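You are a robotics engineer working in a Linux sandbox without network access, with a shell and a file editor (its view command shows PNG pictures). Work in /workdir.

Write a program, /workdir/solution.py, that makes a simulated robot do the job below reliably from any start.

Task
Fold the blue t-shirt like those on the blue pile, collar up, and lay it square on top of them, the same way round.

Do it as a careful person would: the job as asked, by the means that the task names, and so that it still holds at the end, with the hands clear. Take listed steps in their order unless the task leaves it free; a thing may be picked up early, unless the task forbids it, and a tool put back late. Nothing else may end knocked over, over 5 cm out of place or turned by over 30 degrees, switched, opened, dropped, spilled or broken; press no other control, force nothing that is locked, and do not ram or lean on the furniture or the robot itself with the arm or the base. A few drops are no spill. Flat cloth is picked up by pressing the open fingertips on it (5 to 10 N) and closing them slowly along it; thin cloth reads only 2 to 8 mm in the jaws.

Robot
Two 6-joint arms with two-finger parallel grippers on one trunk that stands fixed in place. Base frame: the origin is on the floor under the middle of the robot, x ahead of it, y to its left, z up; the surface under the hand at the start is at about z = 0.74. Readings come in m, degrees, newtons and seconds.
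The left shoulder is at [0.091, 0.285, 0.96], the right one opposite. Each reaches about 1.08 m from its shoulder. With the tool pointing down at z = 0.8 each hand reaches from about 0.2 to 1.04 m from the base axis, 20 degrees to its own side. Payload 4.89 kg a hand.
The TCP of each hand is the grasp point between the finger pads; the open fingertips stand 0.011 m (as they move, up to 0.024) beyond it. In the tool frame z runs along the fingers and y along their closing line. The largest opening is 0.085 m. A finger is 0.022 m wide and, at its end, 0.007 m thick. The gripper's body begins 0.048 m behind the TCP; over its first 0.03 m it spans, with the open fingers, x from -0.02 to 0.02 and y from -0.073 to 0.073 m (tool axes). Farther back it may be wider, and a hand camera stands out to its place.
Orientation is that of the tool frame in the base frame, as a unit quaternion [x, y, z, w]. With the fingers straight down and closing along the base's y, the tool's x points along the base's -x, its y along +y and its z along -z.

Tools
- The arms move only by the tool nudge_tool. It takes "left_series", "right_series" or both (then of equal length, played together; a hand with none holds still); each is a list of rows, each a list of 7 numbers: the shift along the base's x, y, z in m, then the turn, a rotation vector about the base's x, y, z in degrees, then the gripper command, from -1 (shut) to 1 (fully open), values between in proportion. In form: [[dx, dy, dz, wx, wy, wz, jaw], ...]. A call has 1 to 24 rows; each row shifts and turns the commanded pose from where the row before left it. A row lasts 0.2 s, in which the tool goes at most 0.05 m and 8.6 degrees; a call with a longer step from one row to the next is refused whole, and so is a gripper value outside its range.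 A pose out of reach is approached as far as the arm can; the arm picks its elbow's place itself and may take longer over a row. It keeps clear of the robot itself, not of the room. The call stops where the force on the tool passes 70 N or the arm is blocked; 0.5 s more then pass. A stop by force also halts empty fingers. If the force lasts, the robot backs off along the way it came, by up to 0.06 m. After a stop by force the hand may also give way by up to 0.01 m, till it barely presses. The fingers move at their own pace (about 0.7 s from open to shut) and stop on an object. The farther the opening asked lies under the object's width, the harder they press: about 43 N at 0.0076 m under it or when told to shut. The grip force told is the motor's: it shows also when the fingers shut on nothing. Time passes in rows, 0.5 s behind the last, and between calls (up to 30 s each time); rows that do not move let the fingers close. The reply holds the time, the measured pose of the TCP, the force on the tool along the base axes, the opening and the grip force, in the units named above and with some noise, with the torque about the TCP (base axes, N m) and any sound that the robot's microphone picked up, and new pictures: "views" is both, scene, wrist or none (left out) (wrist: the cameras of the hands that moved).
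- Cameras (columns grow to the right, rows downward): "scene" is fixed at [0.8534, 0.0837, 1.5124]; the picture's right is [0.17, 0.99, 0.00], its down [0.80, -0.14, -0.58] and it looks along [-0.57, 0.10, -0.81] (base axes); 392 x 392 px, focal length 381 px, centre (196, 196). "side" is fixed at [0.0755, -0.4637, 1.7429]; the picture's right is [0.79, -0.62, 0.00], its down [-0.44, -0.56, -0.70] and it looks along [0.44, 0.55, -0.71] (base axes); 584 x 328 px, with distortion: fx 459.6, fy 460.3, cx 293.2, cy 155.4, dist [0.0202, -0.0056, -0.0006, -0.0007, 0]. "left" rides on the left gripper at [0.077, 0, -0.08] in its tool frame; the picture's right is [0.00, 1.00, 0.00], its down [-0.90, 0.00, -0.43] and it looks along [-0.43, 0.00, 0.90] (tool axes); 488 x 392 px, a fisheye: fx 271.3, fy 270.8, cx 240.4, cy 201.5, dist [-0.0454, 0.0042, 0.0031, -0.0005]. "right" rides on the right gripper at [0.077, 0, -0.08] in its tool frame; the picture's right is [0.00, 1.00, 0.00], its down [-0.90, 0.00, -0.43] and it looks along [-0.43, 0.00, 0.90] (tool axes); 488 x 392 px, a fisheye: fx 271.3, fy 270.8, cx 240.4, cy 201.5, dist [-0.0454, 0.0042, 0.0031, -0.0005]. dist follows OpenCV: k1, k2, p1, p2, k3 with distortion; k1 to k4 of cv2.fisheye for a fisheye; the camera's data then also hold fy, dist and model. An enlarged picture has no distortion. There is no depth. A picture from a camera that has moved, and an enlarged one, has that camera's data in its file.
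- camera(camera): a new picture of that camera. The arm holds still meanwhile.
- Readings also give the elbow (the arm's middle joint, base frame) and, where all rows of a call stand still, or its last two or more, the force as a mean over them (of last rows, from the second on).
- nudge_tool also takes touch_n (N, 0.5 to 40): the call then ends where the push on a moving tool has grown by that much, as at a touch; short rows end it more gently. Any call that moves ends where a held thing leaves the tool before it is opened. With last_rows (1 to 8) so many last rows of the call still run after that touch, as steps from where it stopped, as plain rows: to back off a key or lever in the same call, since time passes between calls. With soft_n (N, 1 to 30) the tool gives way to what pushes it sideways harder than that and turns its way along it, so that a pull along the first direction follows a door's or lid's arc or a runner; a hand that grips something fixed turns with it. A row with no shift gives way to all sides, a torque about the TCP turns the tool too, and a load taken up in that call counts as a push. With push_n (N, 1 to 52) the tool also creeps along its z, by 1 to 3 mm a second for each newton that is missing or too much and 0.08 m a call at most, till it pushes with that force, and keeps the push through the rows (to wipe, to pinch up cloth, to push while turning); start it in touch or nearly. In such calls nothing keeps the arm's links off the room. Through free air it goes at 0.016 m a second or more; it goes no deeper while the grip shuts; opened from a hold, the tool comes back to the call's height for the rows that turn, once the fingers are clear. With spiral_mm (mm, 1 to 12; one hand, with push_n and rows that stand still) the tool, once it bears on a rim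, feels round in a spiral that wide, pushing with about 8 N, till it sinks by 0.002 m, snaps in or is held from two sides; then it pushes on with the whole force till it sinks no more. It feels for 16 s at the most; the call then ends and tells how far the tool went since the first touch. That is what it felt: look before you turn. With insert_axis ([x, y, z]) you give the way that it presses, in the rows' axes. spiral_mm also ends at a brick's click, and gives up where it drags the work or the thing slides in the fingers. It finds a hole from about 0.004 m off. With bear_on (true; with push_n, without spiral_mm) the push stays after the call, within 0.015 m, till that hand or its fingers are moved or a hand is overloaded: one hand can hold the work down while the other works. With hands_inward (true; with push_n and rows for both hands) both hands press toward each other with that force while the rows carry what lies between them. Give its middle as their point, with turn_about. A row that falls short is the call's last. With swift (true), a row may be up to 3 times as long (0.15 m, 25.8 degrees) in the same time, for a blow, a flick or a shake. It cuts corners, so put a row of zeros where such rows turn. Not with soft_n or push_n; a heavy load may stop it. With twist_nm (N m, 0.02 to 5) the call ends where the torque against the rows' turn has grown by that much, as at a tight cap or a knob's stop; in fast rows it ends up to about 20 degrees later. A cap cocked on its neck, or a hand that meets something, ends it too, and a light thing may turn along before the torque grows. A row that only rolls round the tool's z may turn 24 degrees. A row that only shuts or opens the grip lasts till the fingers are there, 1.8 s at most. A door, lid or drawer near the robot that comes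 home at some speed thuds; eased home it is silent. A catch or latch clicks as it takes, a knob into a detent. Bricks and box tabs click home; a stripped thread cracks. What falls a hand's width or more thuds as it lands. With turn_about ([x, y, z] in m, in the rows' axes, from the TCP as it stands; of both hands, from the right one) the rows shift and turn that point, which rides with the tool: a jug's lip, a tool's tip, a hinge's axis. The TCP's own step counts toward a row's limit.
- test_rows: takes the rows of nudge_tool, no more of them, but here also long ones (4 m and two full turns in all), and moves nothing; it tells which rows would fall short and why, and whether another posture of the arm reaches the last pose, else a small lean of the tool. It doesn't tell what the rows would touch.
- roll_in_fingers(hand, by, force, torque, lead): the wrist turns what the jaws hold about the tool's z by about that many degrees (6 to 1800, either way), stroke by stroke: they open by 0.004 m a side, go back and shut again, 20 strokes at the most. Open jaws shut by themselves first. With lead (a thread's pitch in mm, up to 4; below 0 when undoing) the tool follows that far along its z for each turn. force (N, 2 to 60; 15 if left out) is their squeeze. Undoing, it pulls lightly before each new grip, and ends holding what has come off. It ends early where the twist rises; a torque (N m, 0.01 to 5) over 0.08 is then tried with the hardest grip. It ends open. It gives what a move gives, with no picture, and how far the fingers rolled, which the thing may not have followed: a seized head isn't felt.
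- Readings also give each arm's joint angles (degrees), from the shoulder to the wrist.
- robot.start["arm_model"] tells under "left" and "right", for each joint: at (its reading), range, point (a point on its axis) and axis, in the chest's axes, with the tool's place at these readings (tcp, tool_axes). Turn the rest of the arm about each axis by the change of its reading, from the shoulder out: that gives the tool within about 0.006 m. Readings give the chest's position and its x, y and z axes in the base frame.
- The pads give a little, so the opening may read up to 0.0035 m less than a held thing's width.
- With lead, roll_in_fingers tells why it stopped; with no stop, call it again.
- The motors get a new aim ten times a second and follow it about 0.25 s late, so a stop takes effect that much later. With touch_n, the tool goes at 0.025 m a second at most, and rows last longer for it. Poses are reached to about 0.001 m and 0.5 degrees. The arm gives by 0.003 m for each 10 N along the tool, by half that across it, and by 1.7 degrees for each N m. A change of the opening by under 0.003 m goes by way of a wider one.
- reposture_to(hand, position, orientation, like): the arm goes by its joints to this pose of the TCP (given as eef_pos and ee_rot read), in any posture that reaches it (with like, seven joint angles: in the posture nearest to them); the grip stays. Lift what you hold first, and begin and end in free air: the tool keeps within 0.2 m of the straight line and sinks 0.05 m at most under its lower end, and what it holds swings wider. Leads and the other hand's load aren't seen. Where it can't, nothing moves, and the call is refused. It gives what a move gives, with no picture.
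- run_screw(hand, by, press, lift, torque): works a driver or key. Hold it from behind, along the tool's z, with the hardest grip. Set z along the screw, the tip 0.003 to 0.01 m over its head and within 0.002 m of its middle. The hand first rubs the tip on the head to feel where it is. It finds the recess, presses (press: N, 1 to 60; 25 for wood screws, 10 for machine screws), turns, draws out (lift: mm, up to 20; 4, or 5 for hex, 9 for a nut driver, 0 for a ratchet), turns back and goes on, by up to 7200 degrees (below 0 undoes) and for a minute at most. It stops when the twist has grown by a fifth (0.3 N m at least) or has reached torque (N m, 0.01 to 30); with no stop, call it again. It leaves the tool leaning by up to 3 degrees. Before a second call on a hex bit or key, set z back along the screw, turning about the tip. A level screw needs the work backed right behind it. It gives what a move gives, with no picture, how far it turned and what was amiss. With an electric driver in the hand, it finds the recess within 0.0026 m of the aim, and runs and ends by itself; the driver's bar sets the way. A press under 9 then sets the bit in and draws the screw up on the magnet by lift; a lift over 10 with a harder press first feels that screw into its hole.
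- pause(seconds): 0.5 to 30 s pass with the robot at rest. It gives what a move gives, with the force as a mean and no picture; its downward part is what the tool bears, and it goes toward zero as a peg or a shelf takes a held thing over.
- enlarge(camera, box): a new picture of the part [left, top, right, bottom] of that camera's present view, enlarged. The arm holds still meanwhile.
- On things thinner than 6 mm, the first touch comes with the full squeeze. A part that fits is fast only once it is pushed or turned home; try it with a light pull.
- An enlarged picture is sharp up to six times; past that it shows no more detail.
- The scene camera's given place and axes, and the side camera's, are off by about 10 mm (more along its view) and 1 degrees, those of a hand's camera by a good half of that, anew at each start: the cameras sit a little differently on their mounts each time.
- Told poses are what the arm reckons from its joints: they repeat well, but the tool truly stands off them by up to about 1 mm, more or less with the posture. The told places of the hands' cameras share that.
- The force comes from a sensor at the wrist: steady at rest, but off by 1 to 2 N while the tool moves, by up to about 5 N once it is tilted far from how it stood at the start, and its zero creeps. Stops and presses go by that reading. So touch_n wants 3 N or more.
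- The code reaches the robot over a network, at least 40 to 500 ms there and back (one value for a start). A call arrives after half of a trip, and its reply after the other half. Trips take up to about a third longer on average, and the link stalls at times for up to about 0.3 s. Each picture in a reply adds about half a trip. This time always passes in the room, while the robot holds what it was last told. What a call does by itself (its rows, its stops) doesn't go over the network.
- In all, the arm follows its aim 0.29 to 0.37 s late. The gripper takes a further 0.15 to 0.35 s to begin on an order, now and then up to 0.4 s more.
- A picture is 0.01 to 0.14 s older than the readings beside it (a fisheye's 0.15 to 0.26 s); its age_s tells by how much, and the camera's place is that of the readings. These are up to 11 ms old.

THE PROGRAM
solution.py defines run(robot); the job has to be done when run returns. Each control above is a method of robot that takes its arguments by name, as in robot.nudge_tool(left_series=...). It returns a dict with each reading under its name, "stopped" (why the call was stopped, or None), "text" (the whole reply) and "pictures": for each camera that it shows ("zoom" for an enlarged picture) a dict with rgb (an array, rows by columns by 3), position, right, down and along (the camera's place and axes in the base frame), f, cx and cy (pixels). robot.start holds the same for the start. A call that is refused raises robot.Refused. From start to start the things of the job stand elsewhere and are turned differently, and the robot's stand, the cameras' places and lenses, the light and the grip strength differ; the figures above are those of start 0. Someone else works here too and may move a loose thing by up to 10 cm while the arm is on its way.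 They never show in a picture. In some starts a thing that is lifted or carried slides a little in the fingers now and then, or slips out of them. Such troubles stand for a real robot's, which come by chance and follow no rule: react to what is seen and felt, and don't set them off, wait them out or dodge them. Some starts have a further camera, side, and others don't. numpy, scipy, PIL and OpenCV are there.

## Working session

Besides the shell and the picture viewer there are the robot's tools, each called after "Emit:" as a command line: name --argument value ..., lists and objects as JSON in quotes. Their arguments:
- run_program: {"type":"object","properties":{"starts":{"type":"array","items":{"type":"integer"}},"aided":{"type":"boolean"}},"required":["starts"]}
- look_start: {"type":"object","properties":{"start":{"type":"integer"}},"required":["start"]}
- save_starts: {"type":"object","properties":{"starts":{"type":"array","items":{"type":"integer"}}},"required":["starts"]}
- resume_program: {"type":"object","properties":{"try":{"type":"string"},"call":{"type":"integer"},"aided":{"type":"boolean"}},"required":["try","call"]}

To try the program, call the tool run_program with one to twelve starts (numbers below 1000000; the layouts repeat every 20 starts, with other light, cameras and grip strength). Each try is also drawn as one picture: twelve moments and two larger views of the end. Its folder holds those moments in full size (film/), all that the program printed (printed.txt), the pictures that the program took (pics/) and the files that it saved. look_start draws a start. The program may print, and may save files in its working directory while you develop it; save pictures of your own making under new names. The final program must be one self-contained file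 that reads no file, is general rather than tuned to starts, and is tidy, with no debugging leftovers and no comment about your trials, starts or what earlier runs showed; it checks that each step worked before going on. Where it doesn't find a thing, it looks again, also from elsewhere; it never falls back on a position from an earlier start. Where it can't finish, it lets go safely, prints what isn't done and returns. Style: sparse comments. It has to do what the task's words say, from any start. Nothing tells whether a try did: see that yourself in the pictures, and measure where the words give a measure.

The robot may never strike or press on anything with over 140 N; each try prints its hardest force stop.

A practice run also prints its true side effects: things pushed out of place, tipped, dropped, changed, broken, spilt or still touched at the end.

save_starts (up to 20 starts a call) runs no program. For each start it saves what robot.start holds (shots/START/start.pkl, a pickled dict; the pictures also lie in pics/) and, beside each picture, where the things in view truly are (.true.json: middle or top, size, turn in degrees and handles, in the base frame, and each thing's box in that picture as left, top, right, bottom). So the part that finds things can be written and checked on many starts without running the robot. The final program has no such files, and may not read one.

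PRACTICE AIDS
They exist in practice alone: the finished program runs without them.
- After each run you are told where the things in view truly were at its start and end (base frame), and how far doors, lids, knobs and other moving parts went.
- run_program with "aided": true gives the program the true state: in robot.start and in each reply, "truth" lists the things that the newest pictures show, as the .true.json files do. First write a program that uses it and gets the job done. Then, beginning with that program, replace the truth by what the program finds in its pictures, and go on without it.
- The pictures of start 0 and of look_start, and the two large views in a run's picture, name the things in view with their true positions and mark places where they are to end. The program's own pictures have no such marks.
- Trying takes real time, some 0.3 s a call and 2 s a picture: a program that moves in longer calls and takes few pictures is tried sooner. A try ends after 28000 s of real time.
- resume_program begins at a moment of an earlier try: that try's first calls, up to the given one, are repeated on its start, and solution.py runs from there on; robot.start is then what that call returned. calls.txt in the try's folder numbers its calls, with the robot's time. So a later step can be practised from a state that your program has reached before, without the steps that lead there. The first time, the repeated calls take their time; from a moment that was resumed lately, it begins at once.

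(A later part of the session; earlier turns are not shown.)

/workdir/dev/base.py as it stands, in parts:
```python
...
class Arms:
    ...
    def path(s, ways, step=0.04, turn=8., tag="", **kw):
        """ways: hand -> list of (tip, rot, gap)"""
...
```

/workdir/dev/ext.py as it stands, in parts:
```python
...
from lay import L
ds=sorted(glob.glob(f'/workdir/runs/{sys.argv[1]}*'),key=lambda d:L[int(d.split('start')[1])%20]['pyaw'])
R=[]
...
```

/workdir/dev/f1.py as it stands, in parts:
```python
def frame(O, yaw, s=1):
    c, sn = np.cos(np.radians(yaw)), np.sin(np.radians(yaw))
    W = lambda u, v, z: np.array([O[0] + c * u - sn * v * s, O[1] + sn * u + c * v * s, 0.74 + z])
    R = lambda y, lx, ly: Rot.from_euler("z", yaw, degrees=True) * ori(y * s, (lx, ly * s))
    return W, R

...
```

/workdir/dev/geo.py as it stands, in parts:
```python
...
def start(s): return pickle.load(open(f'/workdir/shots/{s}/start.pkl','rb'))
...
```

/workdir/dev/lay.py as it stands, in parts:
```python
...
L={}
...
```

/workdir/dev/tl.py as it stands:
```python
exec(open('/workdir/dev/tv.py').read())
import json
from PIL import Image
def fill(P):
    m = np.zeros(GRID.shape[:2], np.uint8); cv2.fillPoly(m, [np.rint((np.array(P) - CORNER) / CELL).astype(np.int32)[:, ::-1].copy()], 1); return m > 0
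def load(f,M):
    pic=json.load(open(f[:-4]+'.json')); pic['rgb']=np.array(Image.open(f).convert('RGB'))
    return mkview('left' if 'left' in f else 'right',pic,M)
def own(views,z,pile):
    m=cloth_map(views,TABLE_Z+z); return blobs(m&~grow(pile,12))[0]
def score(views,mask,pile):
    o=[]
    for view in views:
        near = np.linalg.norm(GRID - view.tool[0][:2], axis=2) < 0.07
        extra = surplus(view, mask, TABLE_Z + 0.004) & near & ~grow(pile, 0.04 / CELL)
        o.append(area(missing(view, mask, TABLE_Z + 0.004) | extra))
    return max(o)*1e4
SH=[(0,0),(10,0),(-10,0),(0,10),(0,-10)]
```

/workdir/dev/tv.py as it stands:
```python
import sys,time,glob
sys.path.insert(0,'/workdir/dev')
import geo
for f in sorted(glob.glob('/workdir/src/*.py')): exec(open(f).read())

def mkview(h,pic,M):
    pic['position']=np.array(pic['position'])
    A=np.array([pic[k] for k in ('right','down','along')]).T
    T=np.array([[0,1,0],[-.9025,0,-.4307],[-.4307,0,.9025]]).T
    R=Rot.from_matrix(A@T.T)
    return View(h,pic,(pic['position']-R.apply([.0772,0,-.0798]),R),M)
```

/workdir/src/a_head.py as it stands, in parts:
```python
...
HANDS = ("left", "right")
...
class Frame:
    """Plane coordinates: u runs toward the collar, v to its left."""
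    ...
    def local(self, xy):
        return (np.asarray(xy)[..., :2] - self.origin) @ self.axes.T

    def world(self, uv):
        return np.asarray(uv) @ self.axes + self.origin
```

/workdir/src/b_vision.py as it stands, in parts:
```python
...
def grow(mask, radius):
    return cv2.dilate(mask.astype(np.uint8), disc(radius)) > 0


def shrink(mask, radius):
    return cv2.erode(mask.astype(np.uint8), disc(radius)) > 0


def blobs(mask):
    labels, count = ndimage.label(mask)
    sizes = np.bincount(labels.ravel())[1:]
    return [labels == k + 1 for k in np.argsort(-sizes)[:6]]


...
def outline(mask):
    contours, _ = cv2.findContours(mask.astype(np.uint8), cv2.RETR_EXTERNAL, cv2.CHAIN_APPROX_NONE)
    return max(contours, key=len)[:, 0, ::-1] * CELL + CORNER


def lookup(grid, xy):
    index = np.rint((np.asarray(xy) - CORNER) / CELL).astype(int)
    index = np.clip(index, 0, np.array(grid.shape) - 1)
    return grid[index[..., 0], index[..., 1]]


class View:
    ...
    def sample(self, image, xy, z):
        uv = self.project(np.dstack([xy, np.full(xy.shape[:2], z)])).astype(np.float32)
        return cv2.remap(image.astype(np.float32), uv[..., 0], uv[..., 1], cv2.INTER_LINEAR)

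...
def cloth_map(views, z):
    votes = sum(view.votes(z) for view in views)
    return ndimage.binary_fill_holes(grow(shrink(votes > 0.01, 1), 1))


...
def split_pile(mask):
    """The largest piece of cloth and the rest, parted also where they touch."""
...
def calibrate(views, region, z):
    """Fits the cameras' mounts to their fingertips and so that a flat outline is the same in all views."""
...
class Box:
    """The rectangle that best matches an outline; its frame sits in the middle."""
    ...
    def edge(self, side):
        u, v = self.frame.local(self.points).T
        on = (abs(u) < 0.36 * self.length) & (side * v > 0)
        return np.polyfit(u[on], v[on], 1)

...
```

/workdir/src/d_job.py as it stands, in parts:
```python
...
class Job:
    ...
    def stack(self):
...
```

View /workdir/my/s.png

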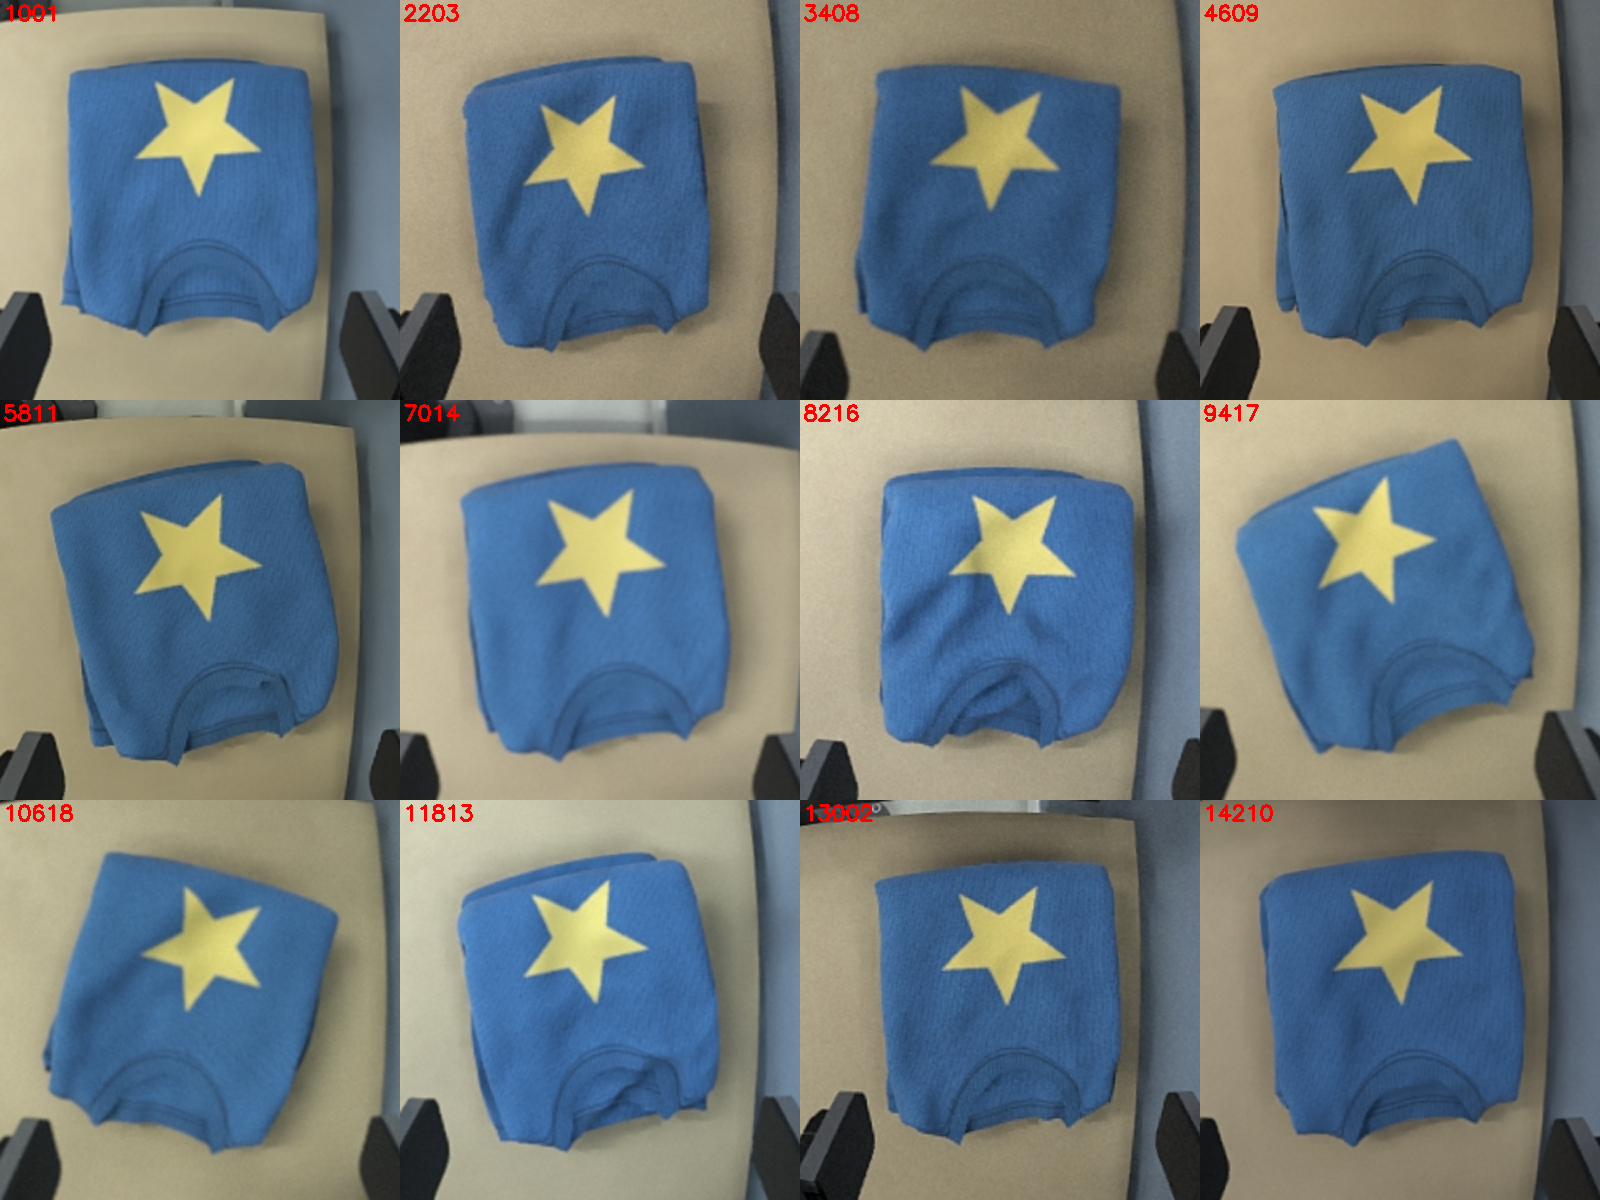

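```bash
cd /workdir; ls runs/031_start1001/pics | head -20; cat runs/031_start1001/pics/$(ls runs/031_start1001/pics | grep left.json | tail -1); echo; cat dev/t15.py | head -40; cat dev/lay.py | head -20
```

```text
000_left.json
000_left.png
000_right.json
000_right.png
000_scene.json
000_scene.png
000_side.json
000_side.png
002_left.json
002_left.png
003_right.json
003_right.png
006_left.json
006_left.png
007_right.json
007_right.png
009_left.json
009_left.png
011_right.json
011_right.png
{"position": [0.4287, 0.53, 1.1248], "right": [0.0177, 0.9961, 0.0871], "down": [0.9917, -0.0287, 0.1256], "along": [0.1276, 0.0842, -0.9883], "f": 271.3, "cx": 240.4, "cy": 201.5, "fy": 270.8, "dist": [-0.0454, 0.0042, 0.0031, -0.0005], "model": "fisheye", "age_s": 0.244}
exec(open('/workdir/dev/tl.py').read())
import re
for d in sorted(glob.glob('/workdir/runs/02[7-8]*'),key=lambda f:int(re.search(r'start(\d+)',f)[1])%20):
    s=json.load(open(d+'/s0.json')); M={h:np.array(m) for h,m in s['mounts'].items()}
    fs=[f for f in sorted(glob.glob(d+'/pics/*.png')) if '/000_' not in f][:6]
    print(d[14:],np.round(s['limits'],3),table_limits([load(f,M) for f in fs]).round(3))
import json,glob,numpy as np
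L={}
for n in range(20):
    T={}
    for f in glob.glob(f'/workdir/shots/{n}/pics/*.true.json'):
        d=json.load(open(f)); d=d if isinstance(d,list) else d.get('things',d)
        for t in d:
            k=t['name']+(str(t['centre'][2]) if 'folded blue' in t['name'] else ''); T[k]=t
    s=T['blue t-shirt']; c=np.array(s['own_corners'])[:,:2]; hem=c[:2].mean(0); d=c[1]-c[0]; yaw=np.degrees(np.arctan2(-d[0],d[1]))
    ps=sorted([t for k,t in T.items() if 'folded blue' in k],key=lambda t:-t['centre'][2]); p=ps[0]; tr=T.get('white order tray')
    L[n]=dict(hem=hem,yaw=yaw,pile=np.array(p['centre'][:2]),pyaw=p['yaw']+90,tray=np.array(tr['centre'][:2]),tsize=tr['size'],tips=c[2:],ps=ps)
def boxdist(P,c,yaw,l,w):
    a=np.radians(yaw); q=(P-c)@np.array([[np.cos(a),-np.sin(a)],[np.sin(a),np.cos(a)]]); return np.linalg.norm(np.maximum(abs(q)-[l/2,w/2],0))
if __name__=='__main__':
    for n,l in L.items():
        print(n,l['pyaw'],len(l['ps']),'tip-pile %.3f'%min(boxdist(l['tips'][0],np.array(p['centre'][:2]),p['yaw']+90,.229,.189) for p in l['ps']),'tip-tray %.3f'%boxdist(l['tips'][1],l['tray'],0,l['tsize'][1],l['tsize'][0]), 'dy pile-shirt %.3f'%(l['pile'][1]-l['hem'][1]-0.3*np.sin(np.radians(l['yaw']))))
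```

```bash
cd /workdir; cat dev/tl.py; cat > dev/meas.py <<'E'
exec(open('/workdir/dev/tl.py').read())
import re,sys
sys.path.insert(0,'/workdir/dev')
from lay import L
ims=[];R=[]
for d in sorted(glob.glob(f'/workdir/runs/{sys.argv[1]}*'),key=lambda f:int(re.search(r'start(\d+)',f)[1])):
    n=int(re.search(r'start(\d+)',d)[1]); l=L[n%20]; F=Frame(l['pile'],l['pyaw'])
    M={h:np.zeros(6) for h in HANDS}
    fs=[f for f in sorted(glob.glob(d+'/pics/*.png')) if '/000_' not in f and 'zoom' not in f]
    views=[load(f,M) for f in fs[:6]]
    s,p=split_pile(cloth_map(views,.742)); calibrate(views,grow(s,15)&~grow(p,20),.742)
    lf=[f for f in fs[6:] if 'left' in f]
    out=[]
    for f,z in ((lf[0],.772),(lf[-1],.790)):
        v=load(f,M); m=cloth_map([v],z); core=[c for c in blobs(shrink(m,20)) if lookup(c,F.origin)][0]; m=blobs(m&grow(core,32))[0]
        uv=F.local(outline(m))*1000; b=Box(m,F.yaw); c=F.local(b.frame.origin)*1000
        out.append([uv[:,0].min(),uv[:,0].max(),uv[:,1].min(),uv[:,1].max(),*c,b.length*1000,b.width*1000,b.frame.yaw-F.yaw])
    R.append(out); fmt='u%5.0f..%4.0f v%5.0f..%4.0f c%3.0f,%3.0f L%4.0f W%4.0f yaw%5.1f'
    print('%6d'%n,'before',fmt%tuple(out[0]),'| after',fmt%tuple(out[1]))
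    g=np.stack(np.meshgrid(np.linspace(.15,-.15,400),np.linspace(.15,-.15,400),indexing='ij'),-1)
    im=np.ascontiguousarray(np.clip(v.sample(np.asarray(v.pic['rgb']),F.world(g),.790),0,255).astype(np.uint8)[...,::-1])
    k=400/.3
    for e,col in ((0,(255,255,255)),(.025,(0,0,255))): cv2.rectangle(im,(int(200-(.0945+e)*k),int(200-(.1145+e)*k)),(int(200+(.0945+e)*k),int(200+(.1145+e)*k)),col,1)
    cv2.putText(im,str(n),(3,14),0,.5,(0,0,0),2); ims.append(im)
for f in (np.mean,np.std): r=f(R,axis=0); print('%6s'%f.__name__,'before',fmt%tuple(r[0]),'| after',fmt%tuple(r[1]))
while len(ims)%4: ims.append(0*ims[0])
cv2.imwrite('/workdir/my/m.png',np.vstack([np.hstack(ims[i:i+4]) for i in range(0,len(ims),4)]))
E
python3 dev/meas.py 028; python3 dev/meas.py 031
```

```text
exec(open('/workdir/dev/tv.py').read())
import json
from PIL import Image
def fill(P):
    m = np.zeros(GRID.shape[:2], np.uint8); cv2.fillPoly(m, [np.rint((np.array(P) - CORNER) / CELL).astype(np.int32)[:, ::-1].copy()], 1); return m > 0
def load(f,M):
    pic=json.load(open(f[:-4]+'.json')); pic['rgb']=np.array(Image.open(f).convert('RGB'))
    return mkview('left' if 'left' in f else 'right',pic,M)
def own(views,z,pile):
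    m=cloth_map(views,TABLE_Z+z); return blobs(m&~grow(pile,12))[0]
def score(views,mask,pile):
    o=[]
    for view in views:
        near = np.linalg.norm(GRID - view.tool[0][:2], axis=2) < 0.07
        extra = surplus(view, mask, TABLE_Z + 0.004) & near & ~grow(pile, 0.04 / CELL)
        o.append(area(missing(view, mask, TABLE_Z + 0.004) | extra))
    return max(o)*1e4
SH=[(0,0),(10,0),(-10,0),(0,10),(0,-10)]
    45 before u -112.. 107 v  -91..  91 c -5, -1 L 211 W 177 yaw  0.6 | after u -108.. 111 v  -96.. 108 c -3,  6 L 207 W 196 yaw -0.5
   100 before u -110.. 108 v  -90..  91 c -3,  1 L 211 W 177 yaw  0.4 | after u -111.. 113 v  -95.. 100 c -2,  2 L 214 W 189 yaw -0.1
   470 before u -112.. 107 v  -89..  94 c -4,  2 L 212 W 178 yaw  0.3 | after u -113.. 112 v -105.. 107 c -1, -0 L 217 W 193 yaw -7.6
   707 before u -113.. 107 v  -90..  94 c -5,  2 L 212 W 179 yaw  0.3 | after u -124.. 110 v -105.. 101 c-10, -2 L 218 W 195 yaw  3.0
   919 before u -113.. 106 v  -91..  94 c -5,  0 L 211 W 178 yaw  1.1 | after u -122.. 110 v -103..  95 c-10, -4 L 221 W 192 yaw -0.1
  1222 before u -113.. 107 v  -91..  92 c -5, -0 L 211 W 177 yaw  1.0 | after u -117.. 106 v -104.. 102 c-10,  0 L 214 W 197 yaw -1.8
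  3344 before u -113.. 107 v  -89..  94 c -5,  1 L 211 W 177 yaw  1.1 | after u -114.. 116 v  -98.. 104 c -3,  4 L 220 W 192 yaw -2.5
  5666 before u -113.. 107 v  -89..  95 c -5,  3 L 212 W 178 yaw  0.6 | after u -117.. 111 v  -95.. 101 c -7,  4 L 218 W 188 yaw -1.0
  8813 before u -112.. 105 v  -91..  92 c -5, -0 L 211 W 176 yaw  0.9 | after u -112.. 107 v -111..  95 c -6, -8 L 207 W 195 yaw  0.1
 20015 before u -111.. 107 v  -91..  92 c -4, -0 L 211 W 177 yaw  0.8 | after u -115.. 112 v -100.. 107 c -6,  4 L 217 W 198 yaw -2.3
 61212 before u -110.. 109 v  -91..  92 c -3,  0 L 211 W 177 yaw  0.4 | after u -116.. 112 v -109..  88 c -7,-11 L 217 W 192 yaw -0.6
333336 before u -112.. 107 v  -89..  93 c -4,  2 L 211 W 178 yaw  0.3 | after u -110.. 115 v -106..  95 c -4, -5 L 213 W 193 yaw -2.4
  mean before u -112.. 107 v  -90..  93 c -5,  1 L 211 W 177 yaw  0.6 | after u -115.. 111 v -102.. 100 c -6, -1 L 215 W 193 yaw -1.3
   std before u    1..   1 v    1..   1 c  1,  1 L   0 W   1 yaw  0.3 | after u    4..   3 v    5..   6 c  3,  5 L   4 W   3 yaw  2.4
  1001 before u -112.. 108 v  -88..  96 c -5,  4 L 213 W 180 yaw -0.0 | after u -107.. 120 v -104.. 113 c  2, 11 L 215 W 200 yaw -3.2
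  2203 before u -110.. 110 v  -89..  94 c -2,  2 L 213 W 178 yaw  0.8 | after u -106.. 123 v  -96..  98 c  6,  1 L 222 W 184 yaw -3.1
  3408 before u -112.. 108 v  -89..  94 c -4,  2 L 212 W 177 yaw  0.8 | after u -106.. 120 v  -99.. 103 c  2,  3 L 215 W 192 yaw -2.3
  4609 before u -111.. 107 v  -91..  92 c -4, -0 L 210 W 176 yaw  0.8 | after u -106.. 117 v -101.. 114 c  2, 10 L 216 W 200 yaw -4.1
  5811 before u -112.. 108 v  -90..  94 c -5,  1 L 211 W 177 yaw  0.9 | after u -107.. 123 v -103.. 110 c  4,  6 L 220 W 201 yaw -1.4
  7014 before u -112.. 106 v  -91..  91 c -5,  0 L 211 W 177 yaw  0.0 | after u -108.. 118 v  -97.. 109 c  2,  9 L 217 W 194 yaw -3.9
  8216 before u -110.. 107 v  -91..  91 c -4, -0 L 211 W 177 yaw -0.0 | after u -106.. 113 v  -93.. 111 c  1, 11 L 213 W 194 yaw -4.5
  9417 before u -113.. 106 v  -90..  93 c -6,  1 L 211 W 177 yaw  0.7 | after u -108.. 114 v  -99.. 106 c -1,  4 L 212 W 198 yaw -1.1
 10618 before u -111.. 108 v  -90..  94 c -4,  2 L 211 W 178 yaw  0.8 | after u -107.. 115 v -102.. 102 c  0,  1 L 214 W 196 yaw -1.7
 11813 before u -111.. 109 v  -90..  94 c -3,  2 L 213 W 178 yaw  0.5 | after u -106.. 119 v -100.. 102 c  2,  3 L 217 W 191 yaw -5.2
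 13002 before u -114.. 105 v  -89..  94 c -6,  1 L 211 W 177 yaw  1.0 | after u -109.. 117 v  -99.. 107 c  1,  6 L 219 W 191 yaw -4.8
 14210 before u -114.. 105 v  -89..  95 c -6,  2 L 212 W 178 yaw  0.7 | after u -113.. 111 v  -91.. 120 c -6, 15 L 216 W 199 yaw -2.9
  mean before u -112.. 107 v  -90..  93 c -4,  1 L 212 W 178 yaw  0.6 | after u -108.. 118 v  -99.. 108 c  1,  7 L 216 W 195 yaw -3.2
   std before u    1..   2 v    1..   1 c  1,  1 L   1 W   1 yaw  0.4 | after u    2..   4 v    4..   6 c  3,  4 L   3 W   5 yaw  1.3
```

View /workdir/my/m.png

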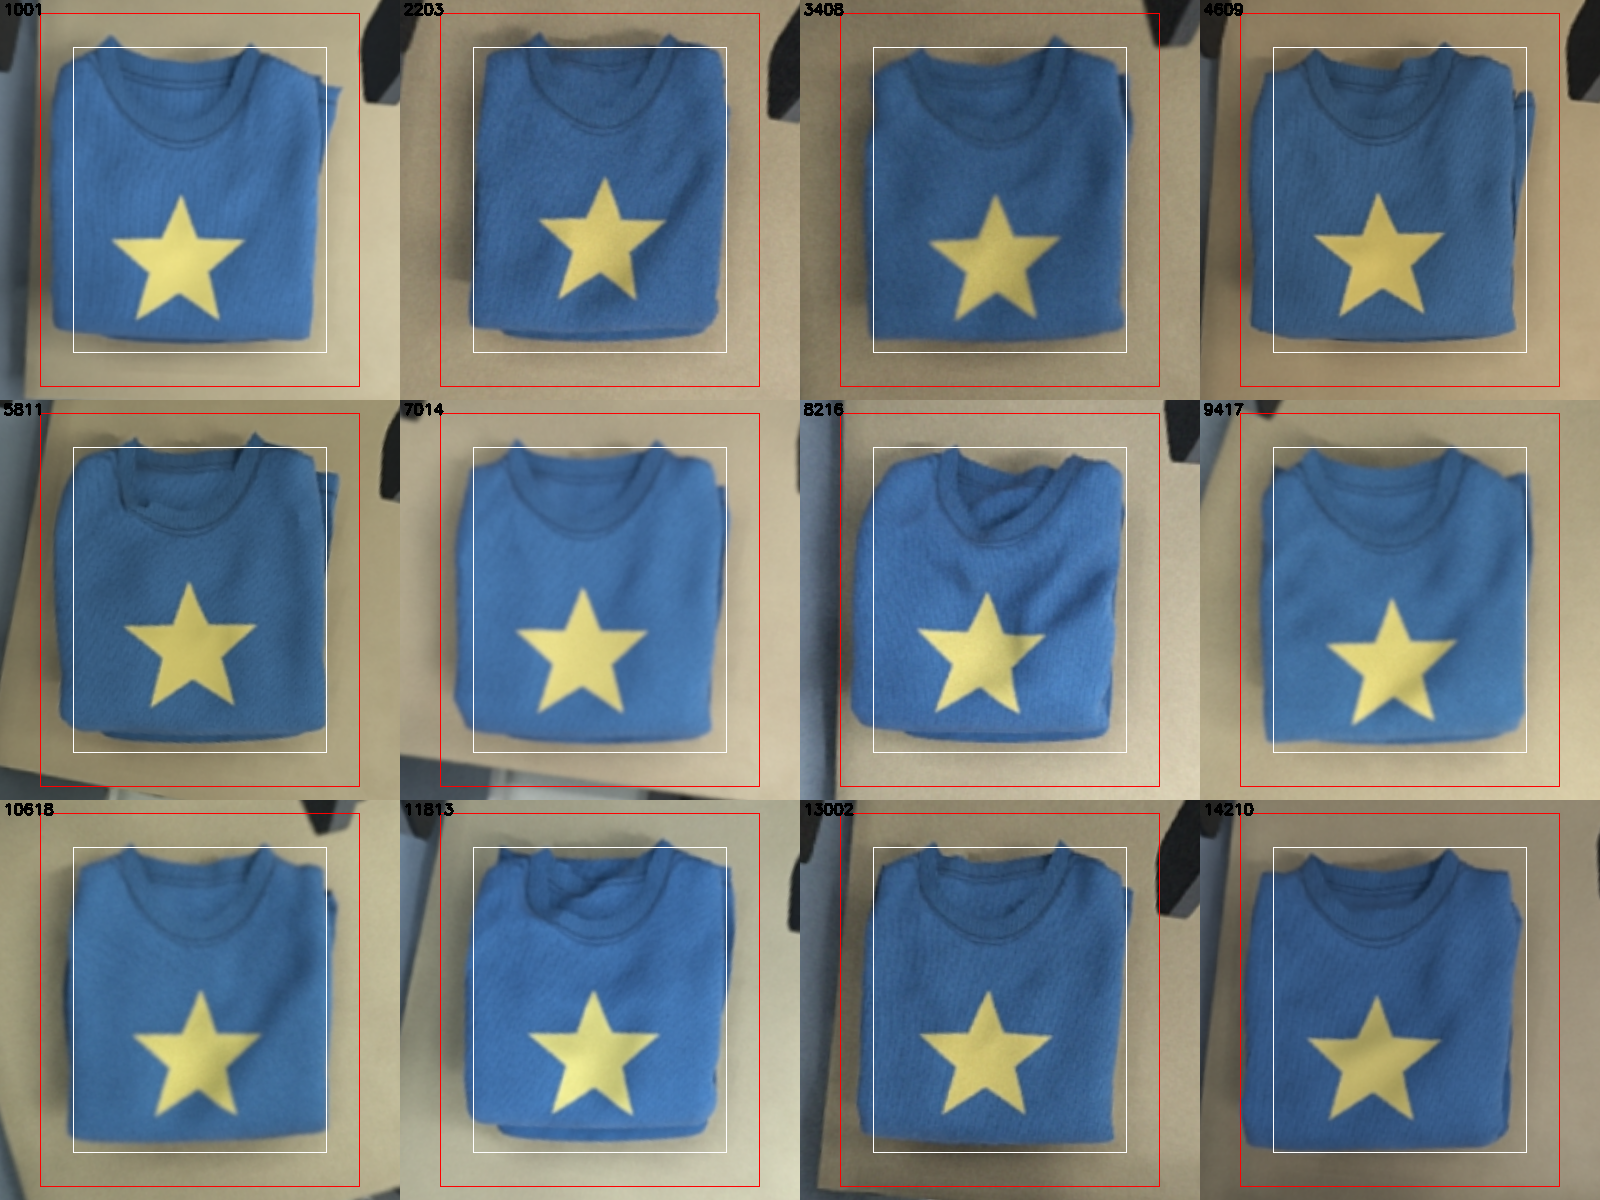

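```bash
cd /workdir; diff <(cat old/src_028/*.py) <(cat src/*.py) | head -150; python3 dev/meas.py 028 > /dev/null
```

```text
20a21
> HEM_X = 0.25
29a31
> STROKES = [(0.036, 0, 0.045), (0.036, 0, 0.055), (0.076, -1, 0.06), (0.076, 1, 0.06)]
276c278
<     seen = sum(view.sample(view.table | view.cloth, GRID, TABLE_Z) for view in views)
---
>     seen = sum(view.sample(view.table, GRID, TABLE_Z) for view in views)
308d309
<             self.taper = (left[0] - right[0]) * self.length
311d311
<         self.fill = area(mask) / (self.length * self.width)
480c480,484
<         return all(self.state[hand + "_finger_gap"] > 0.0012 for hand in hands)
---
>         return all(0.0012 < self.state[hand + "_finger_gap"] < 0.016 for hand in hands)
> 
>     def blocked(self):
>         stop = self.state["stopped"]
>         return bool(stop) and "left the tool" not in stop
504c508
<         if room < -0.02:
---
>         if room < -0.012:
597c601,602
<     def turn_over(self, start, end, height, lean):
---
>     def turn_over(self, start, end, height, lean, committed):
>         """An arc of 14 poses; cloth that slips before the `committed` one is taken back."""
605c610
<         return self, [changed(first, rise=0.005)] + arc[:7], arc[7:], release(last, span, away)
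---
>         return self, [changed(first, rise=0.005)] + arc[:committed], arc[committed:], release(last, span, away)
629c634
<             plan[hand] = grip.turn_over(grip.spot, frame.world([u, side * (2 * line - v + 0.005)]), 0.026, lean)
---
>             plan[hand] = grip.turn_over(grip.spot, frame.world([u, side * (2 * line - v + 0.005)]), 0.026, lean, 7)
637c642
<     slack = frame.world([u.min(), 0])[0] - 0.25
---
>     slack = frame.world([u.min(), 0])[0] - HEM_X
645c650
<             plan[hand] = grip.turn_over(grip.spot + back, end + back, 0.034, lean)
---
>             plan[hand] = grip.turn_over(grip.spot + back, end + back, 0.034, lean, 12)
652c657
<     target = Frame(pile.frame.world([-0.003, -0.005]), pile.frame.yaw + SKEW)
---
>     target = Frame(pile.frame.origin, pile.frame.yaw + SKEW)
691c696
<     """Strokes in which the fingertips part on the collar and on the chest."""
---
>     """Strokes in which the fingertips part: evenly on the collar, and toward each side on the chest."""
694,695c699,701
<     def at(below_collar, height, gap, lean):
<         p = pose(frame.world([pile.length / 2 - below_collar, 0]), top + height, frame.yaw, lean * frame.axes[0], gap)
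---
>     def at(below_collar, side, height, gap, lean):
>         middle = frame.world([pile.length / 2 - below_collar, side * (gap / 2 - 0.016)])
>         p = pose(middle, top + height, frame.yaw, lean * frame.axes[0], gap)
698c704
<     for lean in (0, -10, 10, -20, -30):
---
>     for strokes, lean in product((STROKES, STROKES[:-1]), (0, -10, 10, -20, -30)):
700c706
<         for place, gap in ((0.036, 0.045), (0.036, 0.055), (0.08, 0.055)):
---
>         for below_collar, side, gap in strokes:
702c708
<             path += [at(place, *step, lean) for step in steps]
---
>             path += [at(below_collar, side, *step, lean) for step in steps]
838,848c844,853
<         if not (self.pinch(grips) and arms.carry(lifts) and ready()):
<             arms.carry(arms.way_back(lifts))
<             arms.follow({hand: lifts[hand][:1] + release(lifts[hand][0], -grip.out, grip.out)
<                          for hand, grip in grips.items()}, 0.02)
<             return False
<         if not arms.carry(lays):
<             if arms.holding(grips):
<                 raise GiveUp("an arm was blocked")
<             arms.carry({hand: lay[-1:] for hand, lay in lays.items()})
<         arms.follow(leaves, 0.02)
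<         return True
---
>         if self.pinch(grips) and arms.carry(lifts) and ready() and (arms.carry(lays) or not arms.blocked()):
>             arms.follow({hand: lays[hand][-1:] + leaves[hand] for hand in grips}, 0.02)
>             return True
>         blocked = arms.blocked()
>         arms.carry(arms.way_back({hand: lifts[hand] + lays[hand] for hand in grips}))
>         arms.follow({hand: lifts[hand][:1] + release(lifts[hand][0], -grip.out, grip.out)
>                      for hand, grip in grips.items()}, 0.02)
>         if blocked:
>             raise GiveUp("an arm was blocked")
>         return False
851c856
<         """Draws the shirt away from the robot and from the pile if the hands need the space."""
---
>         """Draws the shirt to where the hands reach it and have space, if it is not there."""
853,854c858,861
<         ahead = 0.26 + 0.8 * max(shirt.frame.origin[1] - 0.07, 0) - GRID[shirt.mask][:, 0].min()
<         shift = np.array([ahead if ahead > 0.025 - spare else 0.0, 0.0])
---
>         too_near = 0.26 + 0.8 * max(shirt.frame.origin[1] - 0.07, 0) - GRID[shirt.mask][:, 0].min()
>         too_far = shirt.frame.world(shirt.corners(-1)[0] * [1, -1]) @ [1, -0.8] - 0.89
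>         ahead = too_near if too_near > 0 else -max(too_far, 0)
>         shift = np.array([ahead if abs(ahead) > 0.025 - spare else 0.0, 0.0])
878a886
>         strip = Box(shirt.mask, shirt.frame.yaw)
880d887
<             strip = Box(shirt.mask, shirt.frame.yaw)
883,885c890,893
<             folded = self.lay_over(hem_plans(strip, shirt.shoulder(strip.width / 2)), strip.mask)
<             hands = np.mean([self.arms.pose(hand)[:2] for hand in HANDS], axis=0)
<             if folded and self.find_packet(hands - 0.2 * shirt.length * strip.frame.axes[0]):
---
>             self.lay_over(hem_plans(strip, shirt.shoulder(strip.width / 2)), strip.mask)
>             middle = strip.frame.world([HEM_X + strip.length / 2 - strip.frame.origin[0], 0])
>             strip = Box(self.find_cloth(middle, shirt.length, 0.004), strip.frame.yaw)
>             if strip.length < 0.7 * shirt.length and self.find_packet(strip.frame.origin):
887d894
<             self.find_shirt(1)
```

View /workdir/my/m.png

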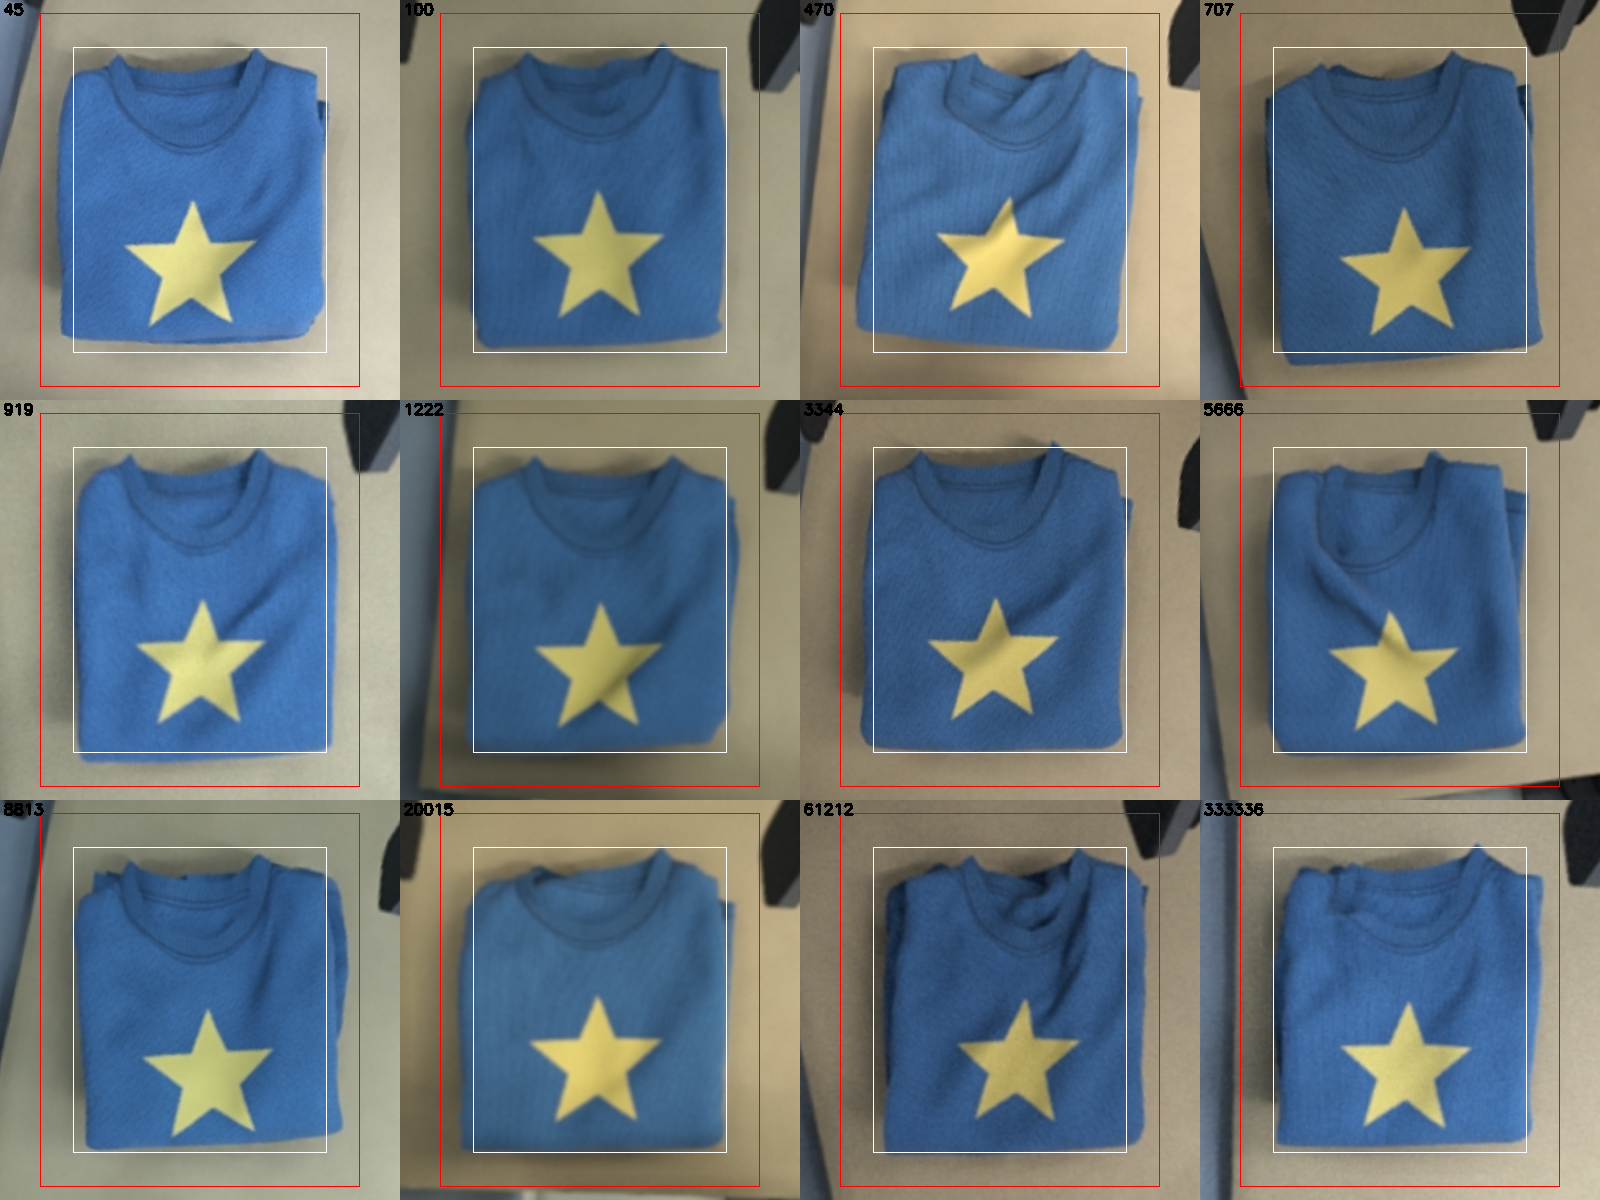

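```bash
cd /workdir; cat > dev/pk.py <<'E'
exec(open('/workdir/dev/tl.py').read())
import re,sys
ims=[]
for d in sorted(glob.glob(f'/workdir/runs/{sys.argv[1]}*'),key=lambda f:int(re.search(r'start(\d+)',f)[1])):
    n=int(re.search(r'start(\d+)',d)[1])
    M={h:np.zeros(6) for h in HANDS}
    fs=[f for f in sorted(glob.glob(d+'/pics/*.png')) if '/000_' not in f and 'zoom' not in f]
    views=[load(f,M) for f in fs[:6]]
    s,p=split_pile(cloth_map(views,.742)); calibrate(views,grow(s,15)&~grow(p,20),.742)
    pk=[f for f in fs if abs(json.load(open(f[:-4]+'.json'))['position'][2]-1.0937)<.003]
    vs=[load(f,M) for f in pk[-2:]]
    m=own(vs,.012,p); b=Box(m,180); F=b.frame
    print(n,len(pk),b.length.round(3),b.width.round(3),round(F.yaw,1),np.round(b.edge(1),3),np.round(b.edge(-1),3))
    g=np.stack(np.meshgrid(np.linspace(.14,-.14,400),np.linspace(-.14,.14,400),indexing='ij'),-1)
    I=[np.clip(v.sample(np.asarray(v.pic['rgb']),F.world(g),.752)*1.3,0,255).astype(np.uint8)[...,::-1] for v in vs]
    im=np.ascontiguousarray(np.hstack([I[0][:,:200],I[1][:,200:]]))
    cv2.putText(im,str(n),(3,14),0,.5,(0,0,0),2); ims.append(im)
while len(ims)%4: ims.append(0*ims[0])
cv2.imwrite('/workdir/my/p.png',np.vstack([np.hstack(ims[i:i+4]) for i in range(0,len(ims),4)]))
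E
python3 dev/pk.py 031
```

```text
1001 4 0.223 0.186 178.8 [0.017 0.093] [-0.016 -0.093]
2203 4 0.229 0.178 180.5 [-0.002  0.089] [ 0.001 -0.089]
3408 4 0.223 0.182 182.0 [0.016 0.091] [-0.016 -0.091]
4609 4 0.233 0.185 179.3 [0.02  0.093] [-0.016 -0.092]
5811 4 0.228 0.186 180.2 [0.011 0.093] [-0.013 -0.093]
7014 4 0.229 0.179 180.5 [0.015 0.09 ] [-0.016 -0.09 ]
8216 4 0.226 0.179 180.4 [0.013 0.09 ] [-0.014 -0.09 ]
9417 4 0.22 0.188 179.1 [0.025 0.094] [-0.026 -0.094]
10618 4 0.232 0.182 179.8 [0.011 0.091] [-0.01  -0.091]
11813 4 0.219 0.18 180.0 [0.032 0.09 ] [-0.031 -0.09 ]
13002 4 0.226 0.184 181.4 [-0.002  0.092] [ 0.003 -0.092]
14210 4 0.231 0.186 180.4 [0.006 0.093] [-0.008 -0.093]
```

View /workdir/my/p.png

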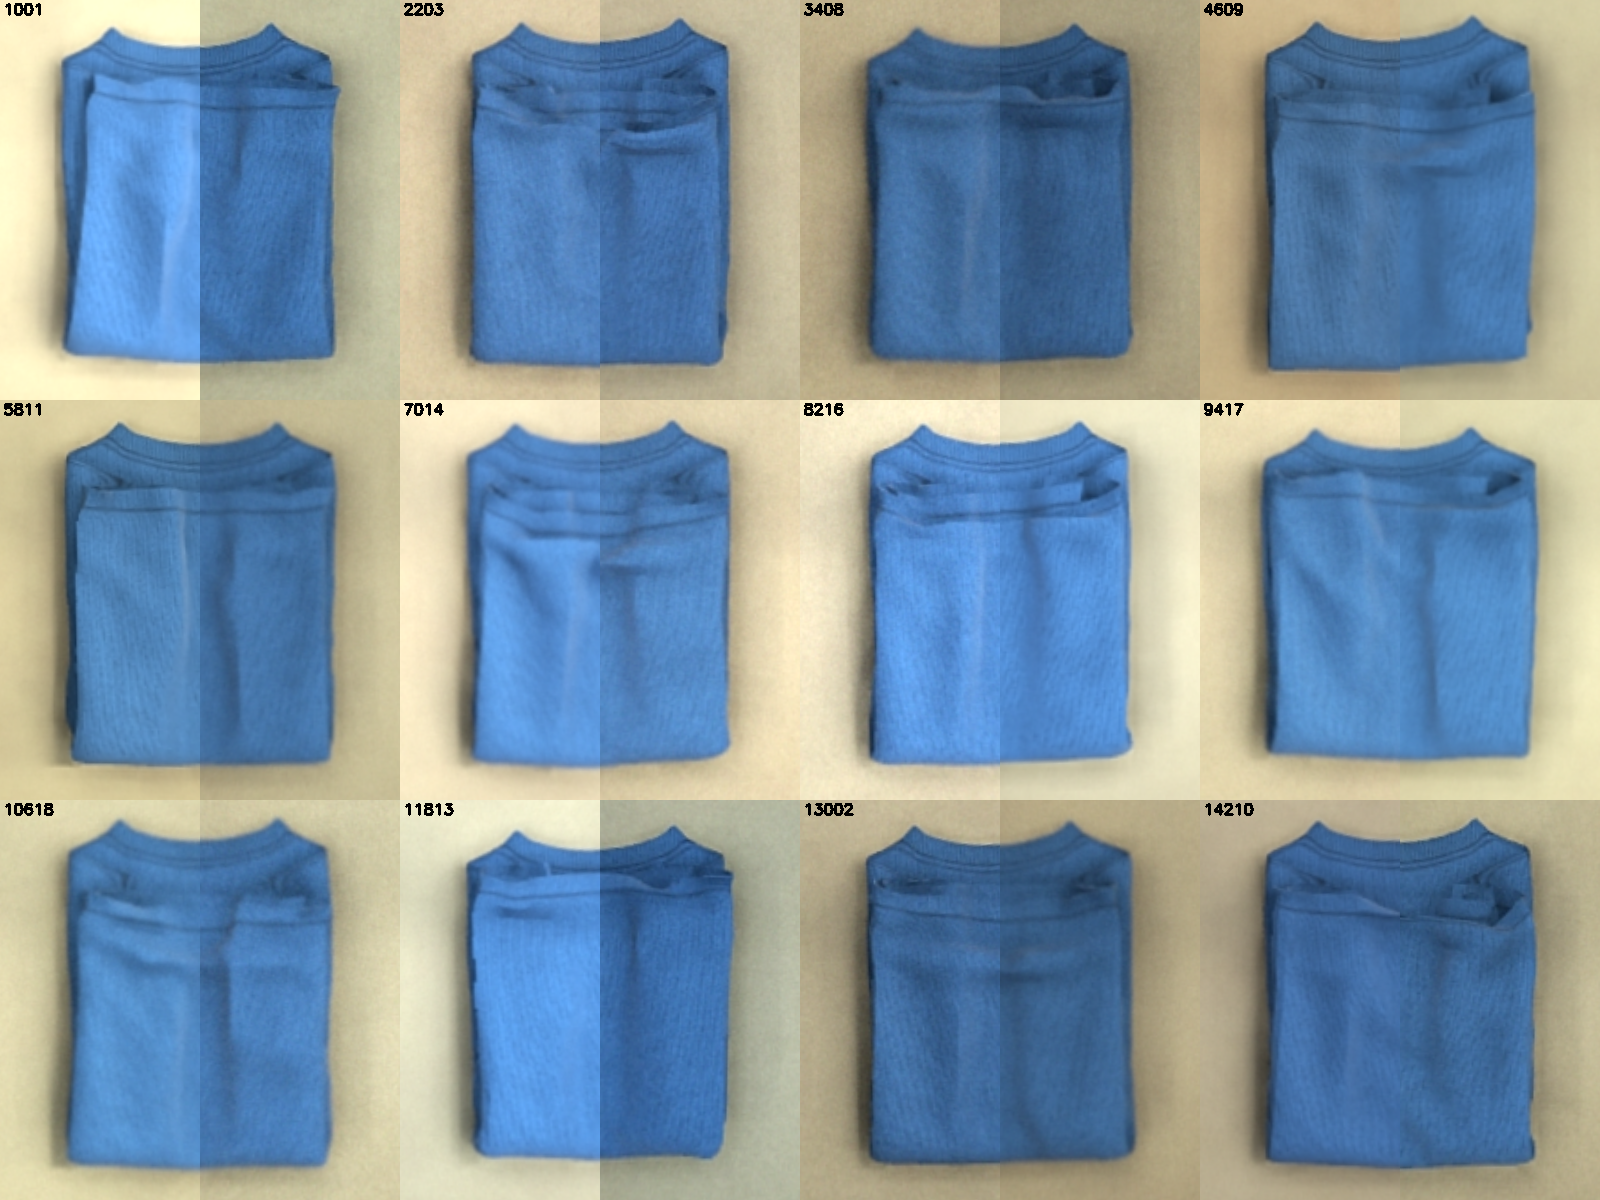

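```bash
cd /workdir; sed 's/pk\[-2:\]/pk[:2]/; s/Box(m,180)/Box(m,0)/' dev/pk.py > dev/pk0.py; python3 dev/pk0.py 031
```

```text
1001 4 0.219 0.189 0.6 [0.019 0.095] [-0.02  -0.095]
2203 4 0.225 0.178 3.1 [0.013 0.089] [-0.013 -0.089]
3408 4 0.218 0.183 0.5 [0.012 0.092] [-0.013 -0.092]
4609 4 0.227 0.188 6.2 [0.02  0.094] [-0.02  -0.094]
5811 4 0.224 0.187 -1.9 [0.015 0.093] [-0.017 -0.093]
7014 4 0.222 0.182 2.1 [0.015 0.091] [-0.014 -0.091]
8216 4 0.222 0.181 6.4 [0.004 0.09 ] [-0.006 -0.09 ]
9417 4 0.217 0.189 -1.6 [0.031 0.095] [-0.031 -0.094]
10618 4 0.228 0.182 2.7 [0.011 0.091] [-0.01  -0.091]
11813 4 0.214 0.183 1.7 [0.036 0.091] [-0.036 -0.092]
13002 4 0.222 0.184 4.1 [0.008 0.092] [-0.008 -0.092]
14210 4 0.226 0.188 1.4 [0.012 0.094] [-0.012 -0.094]
```

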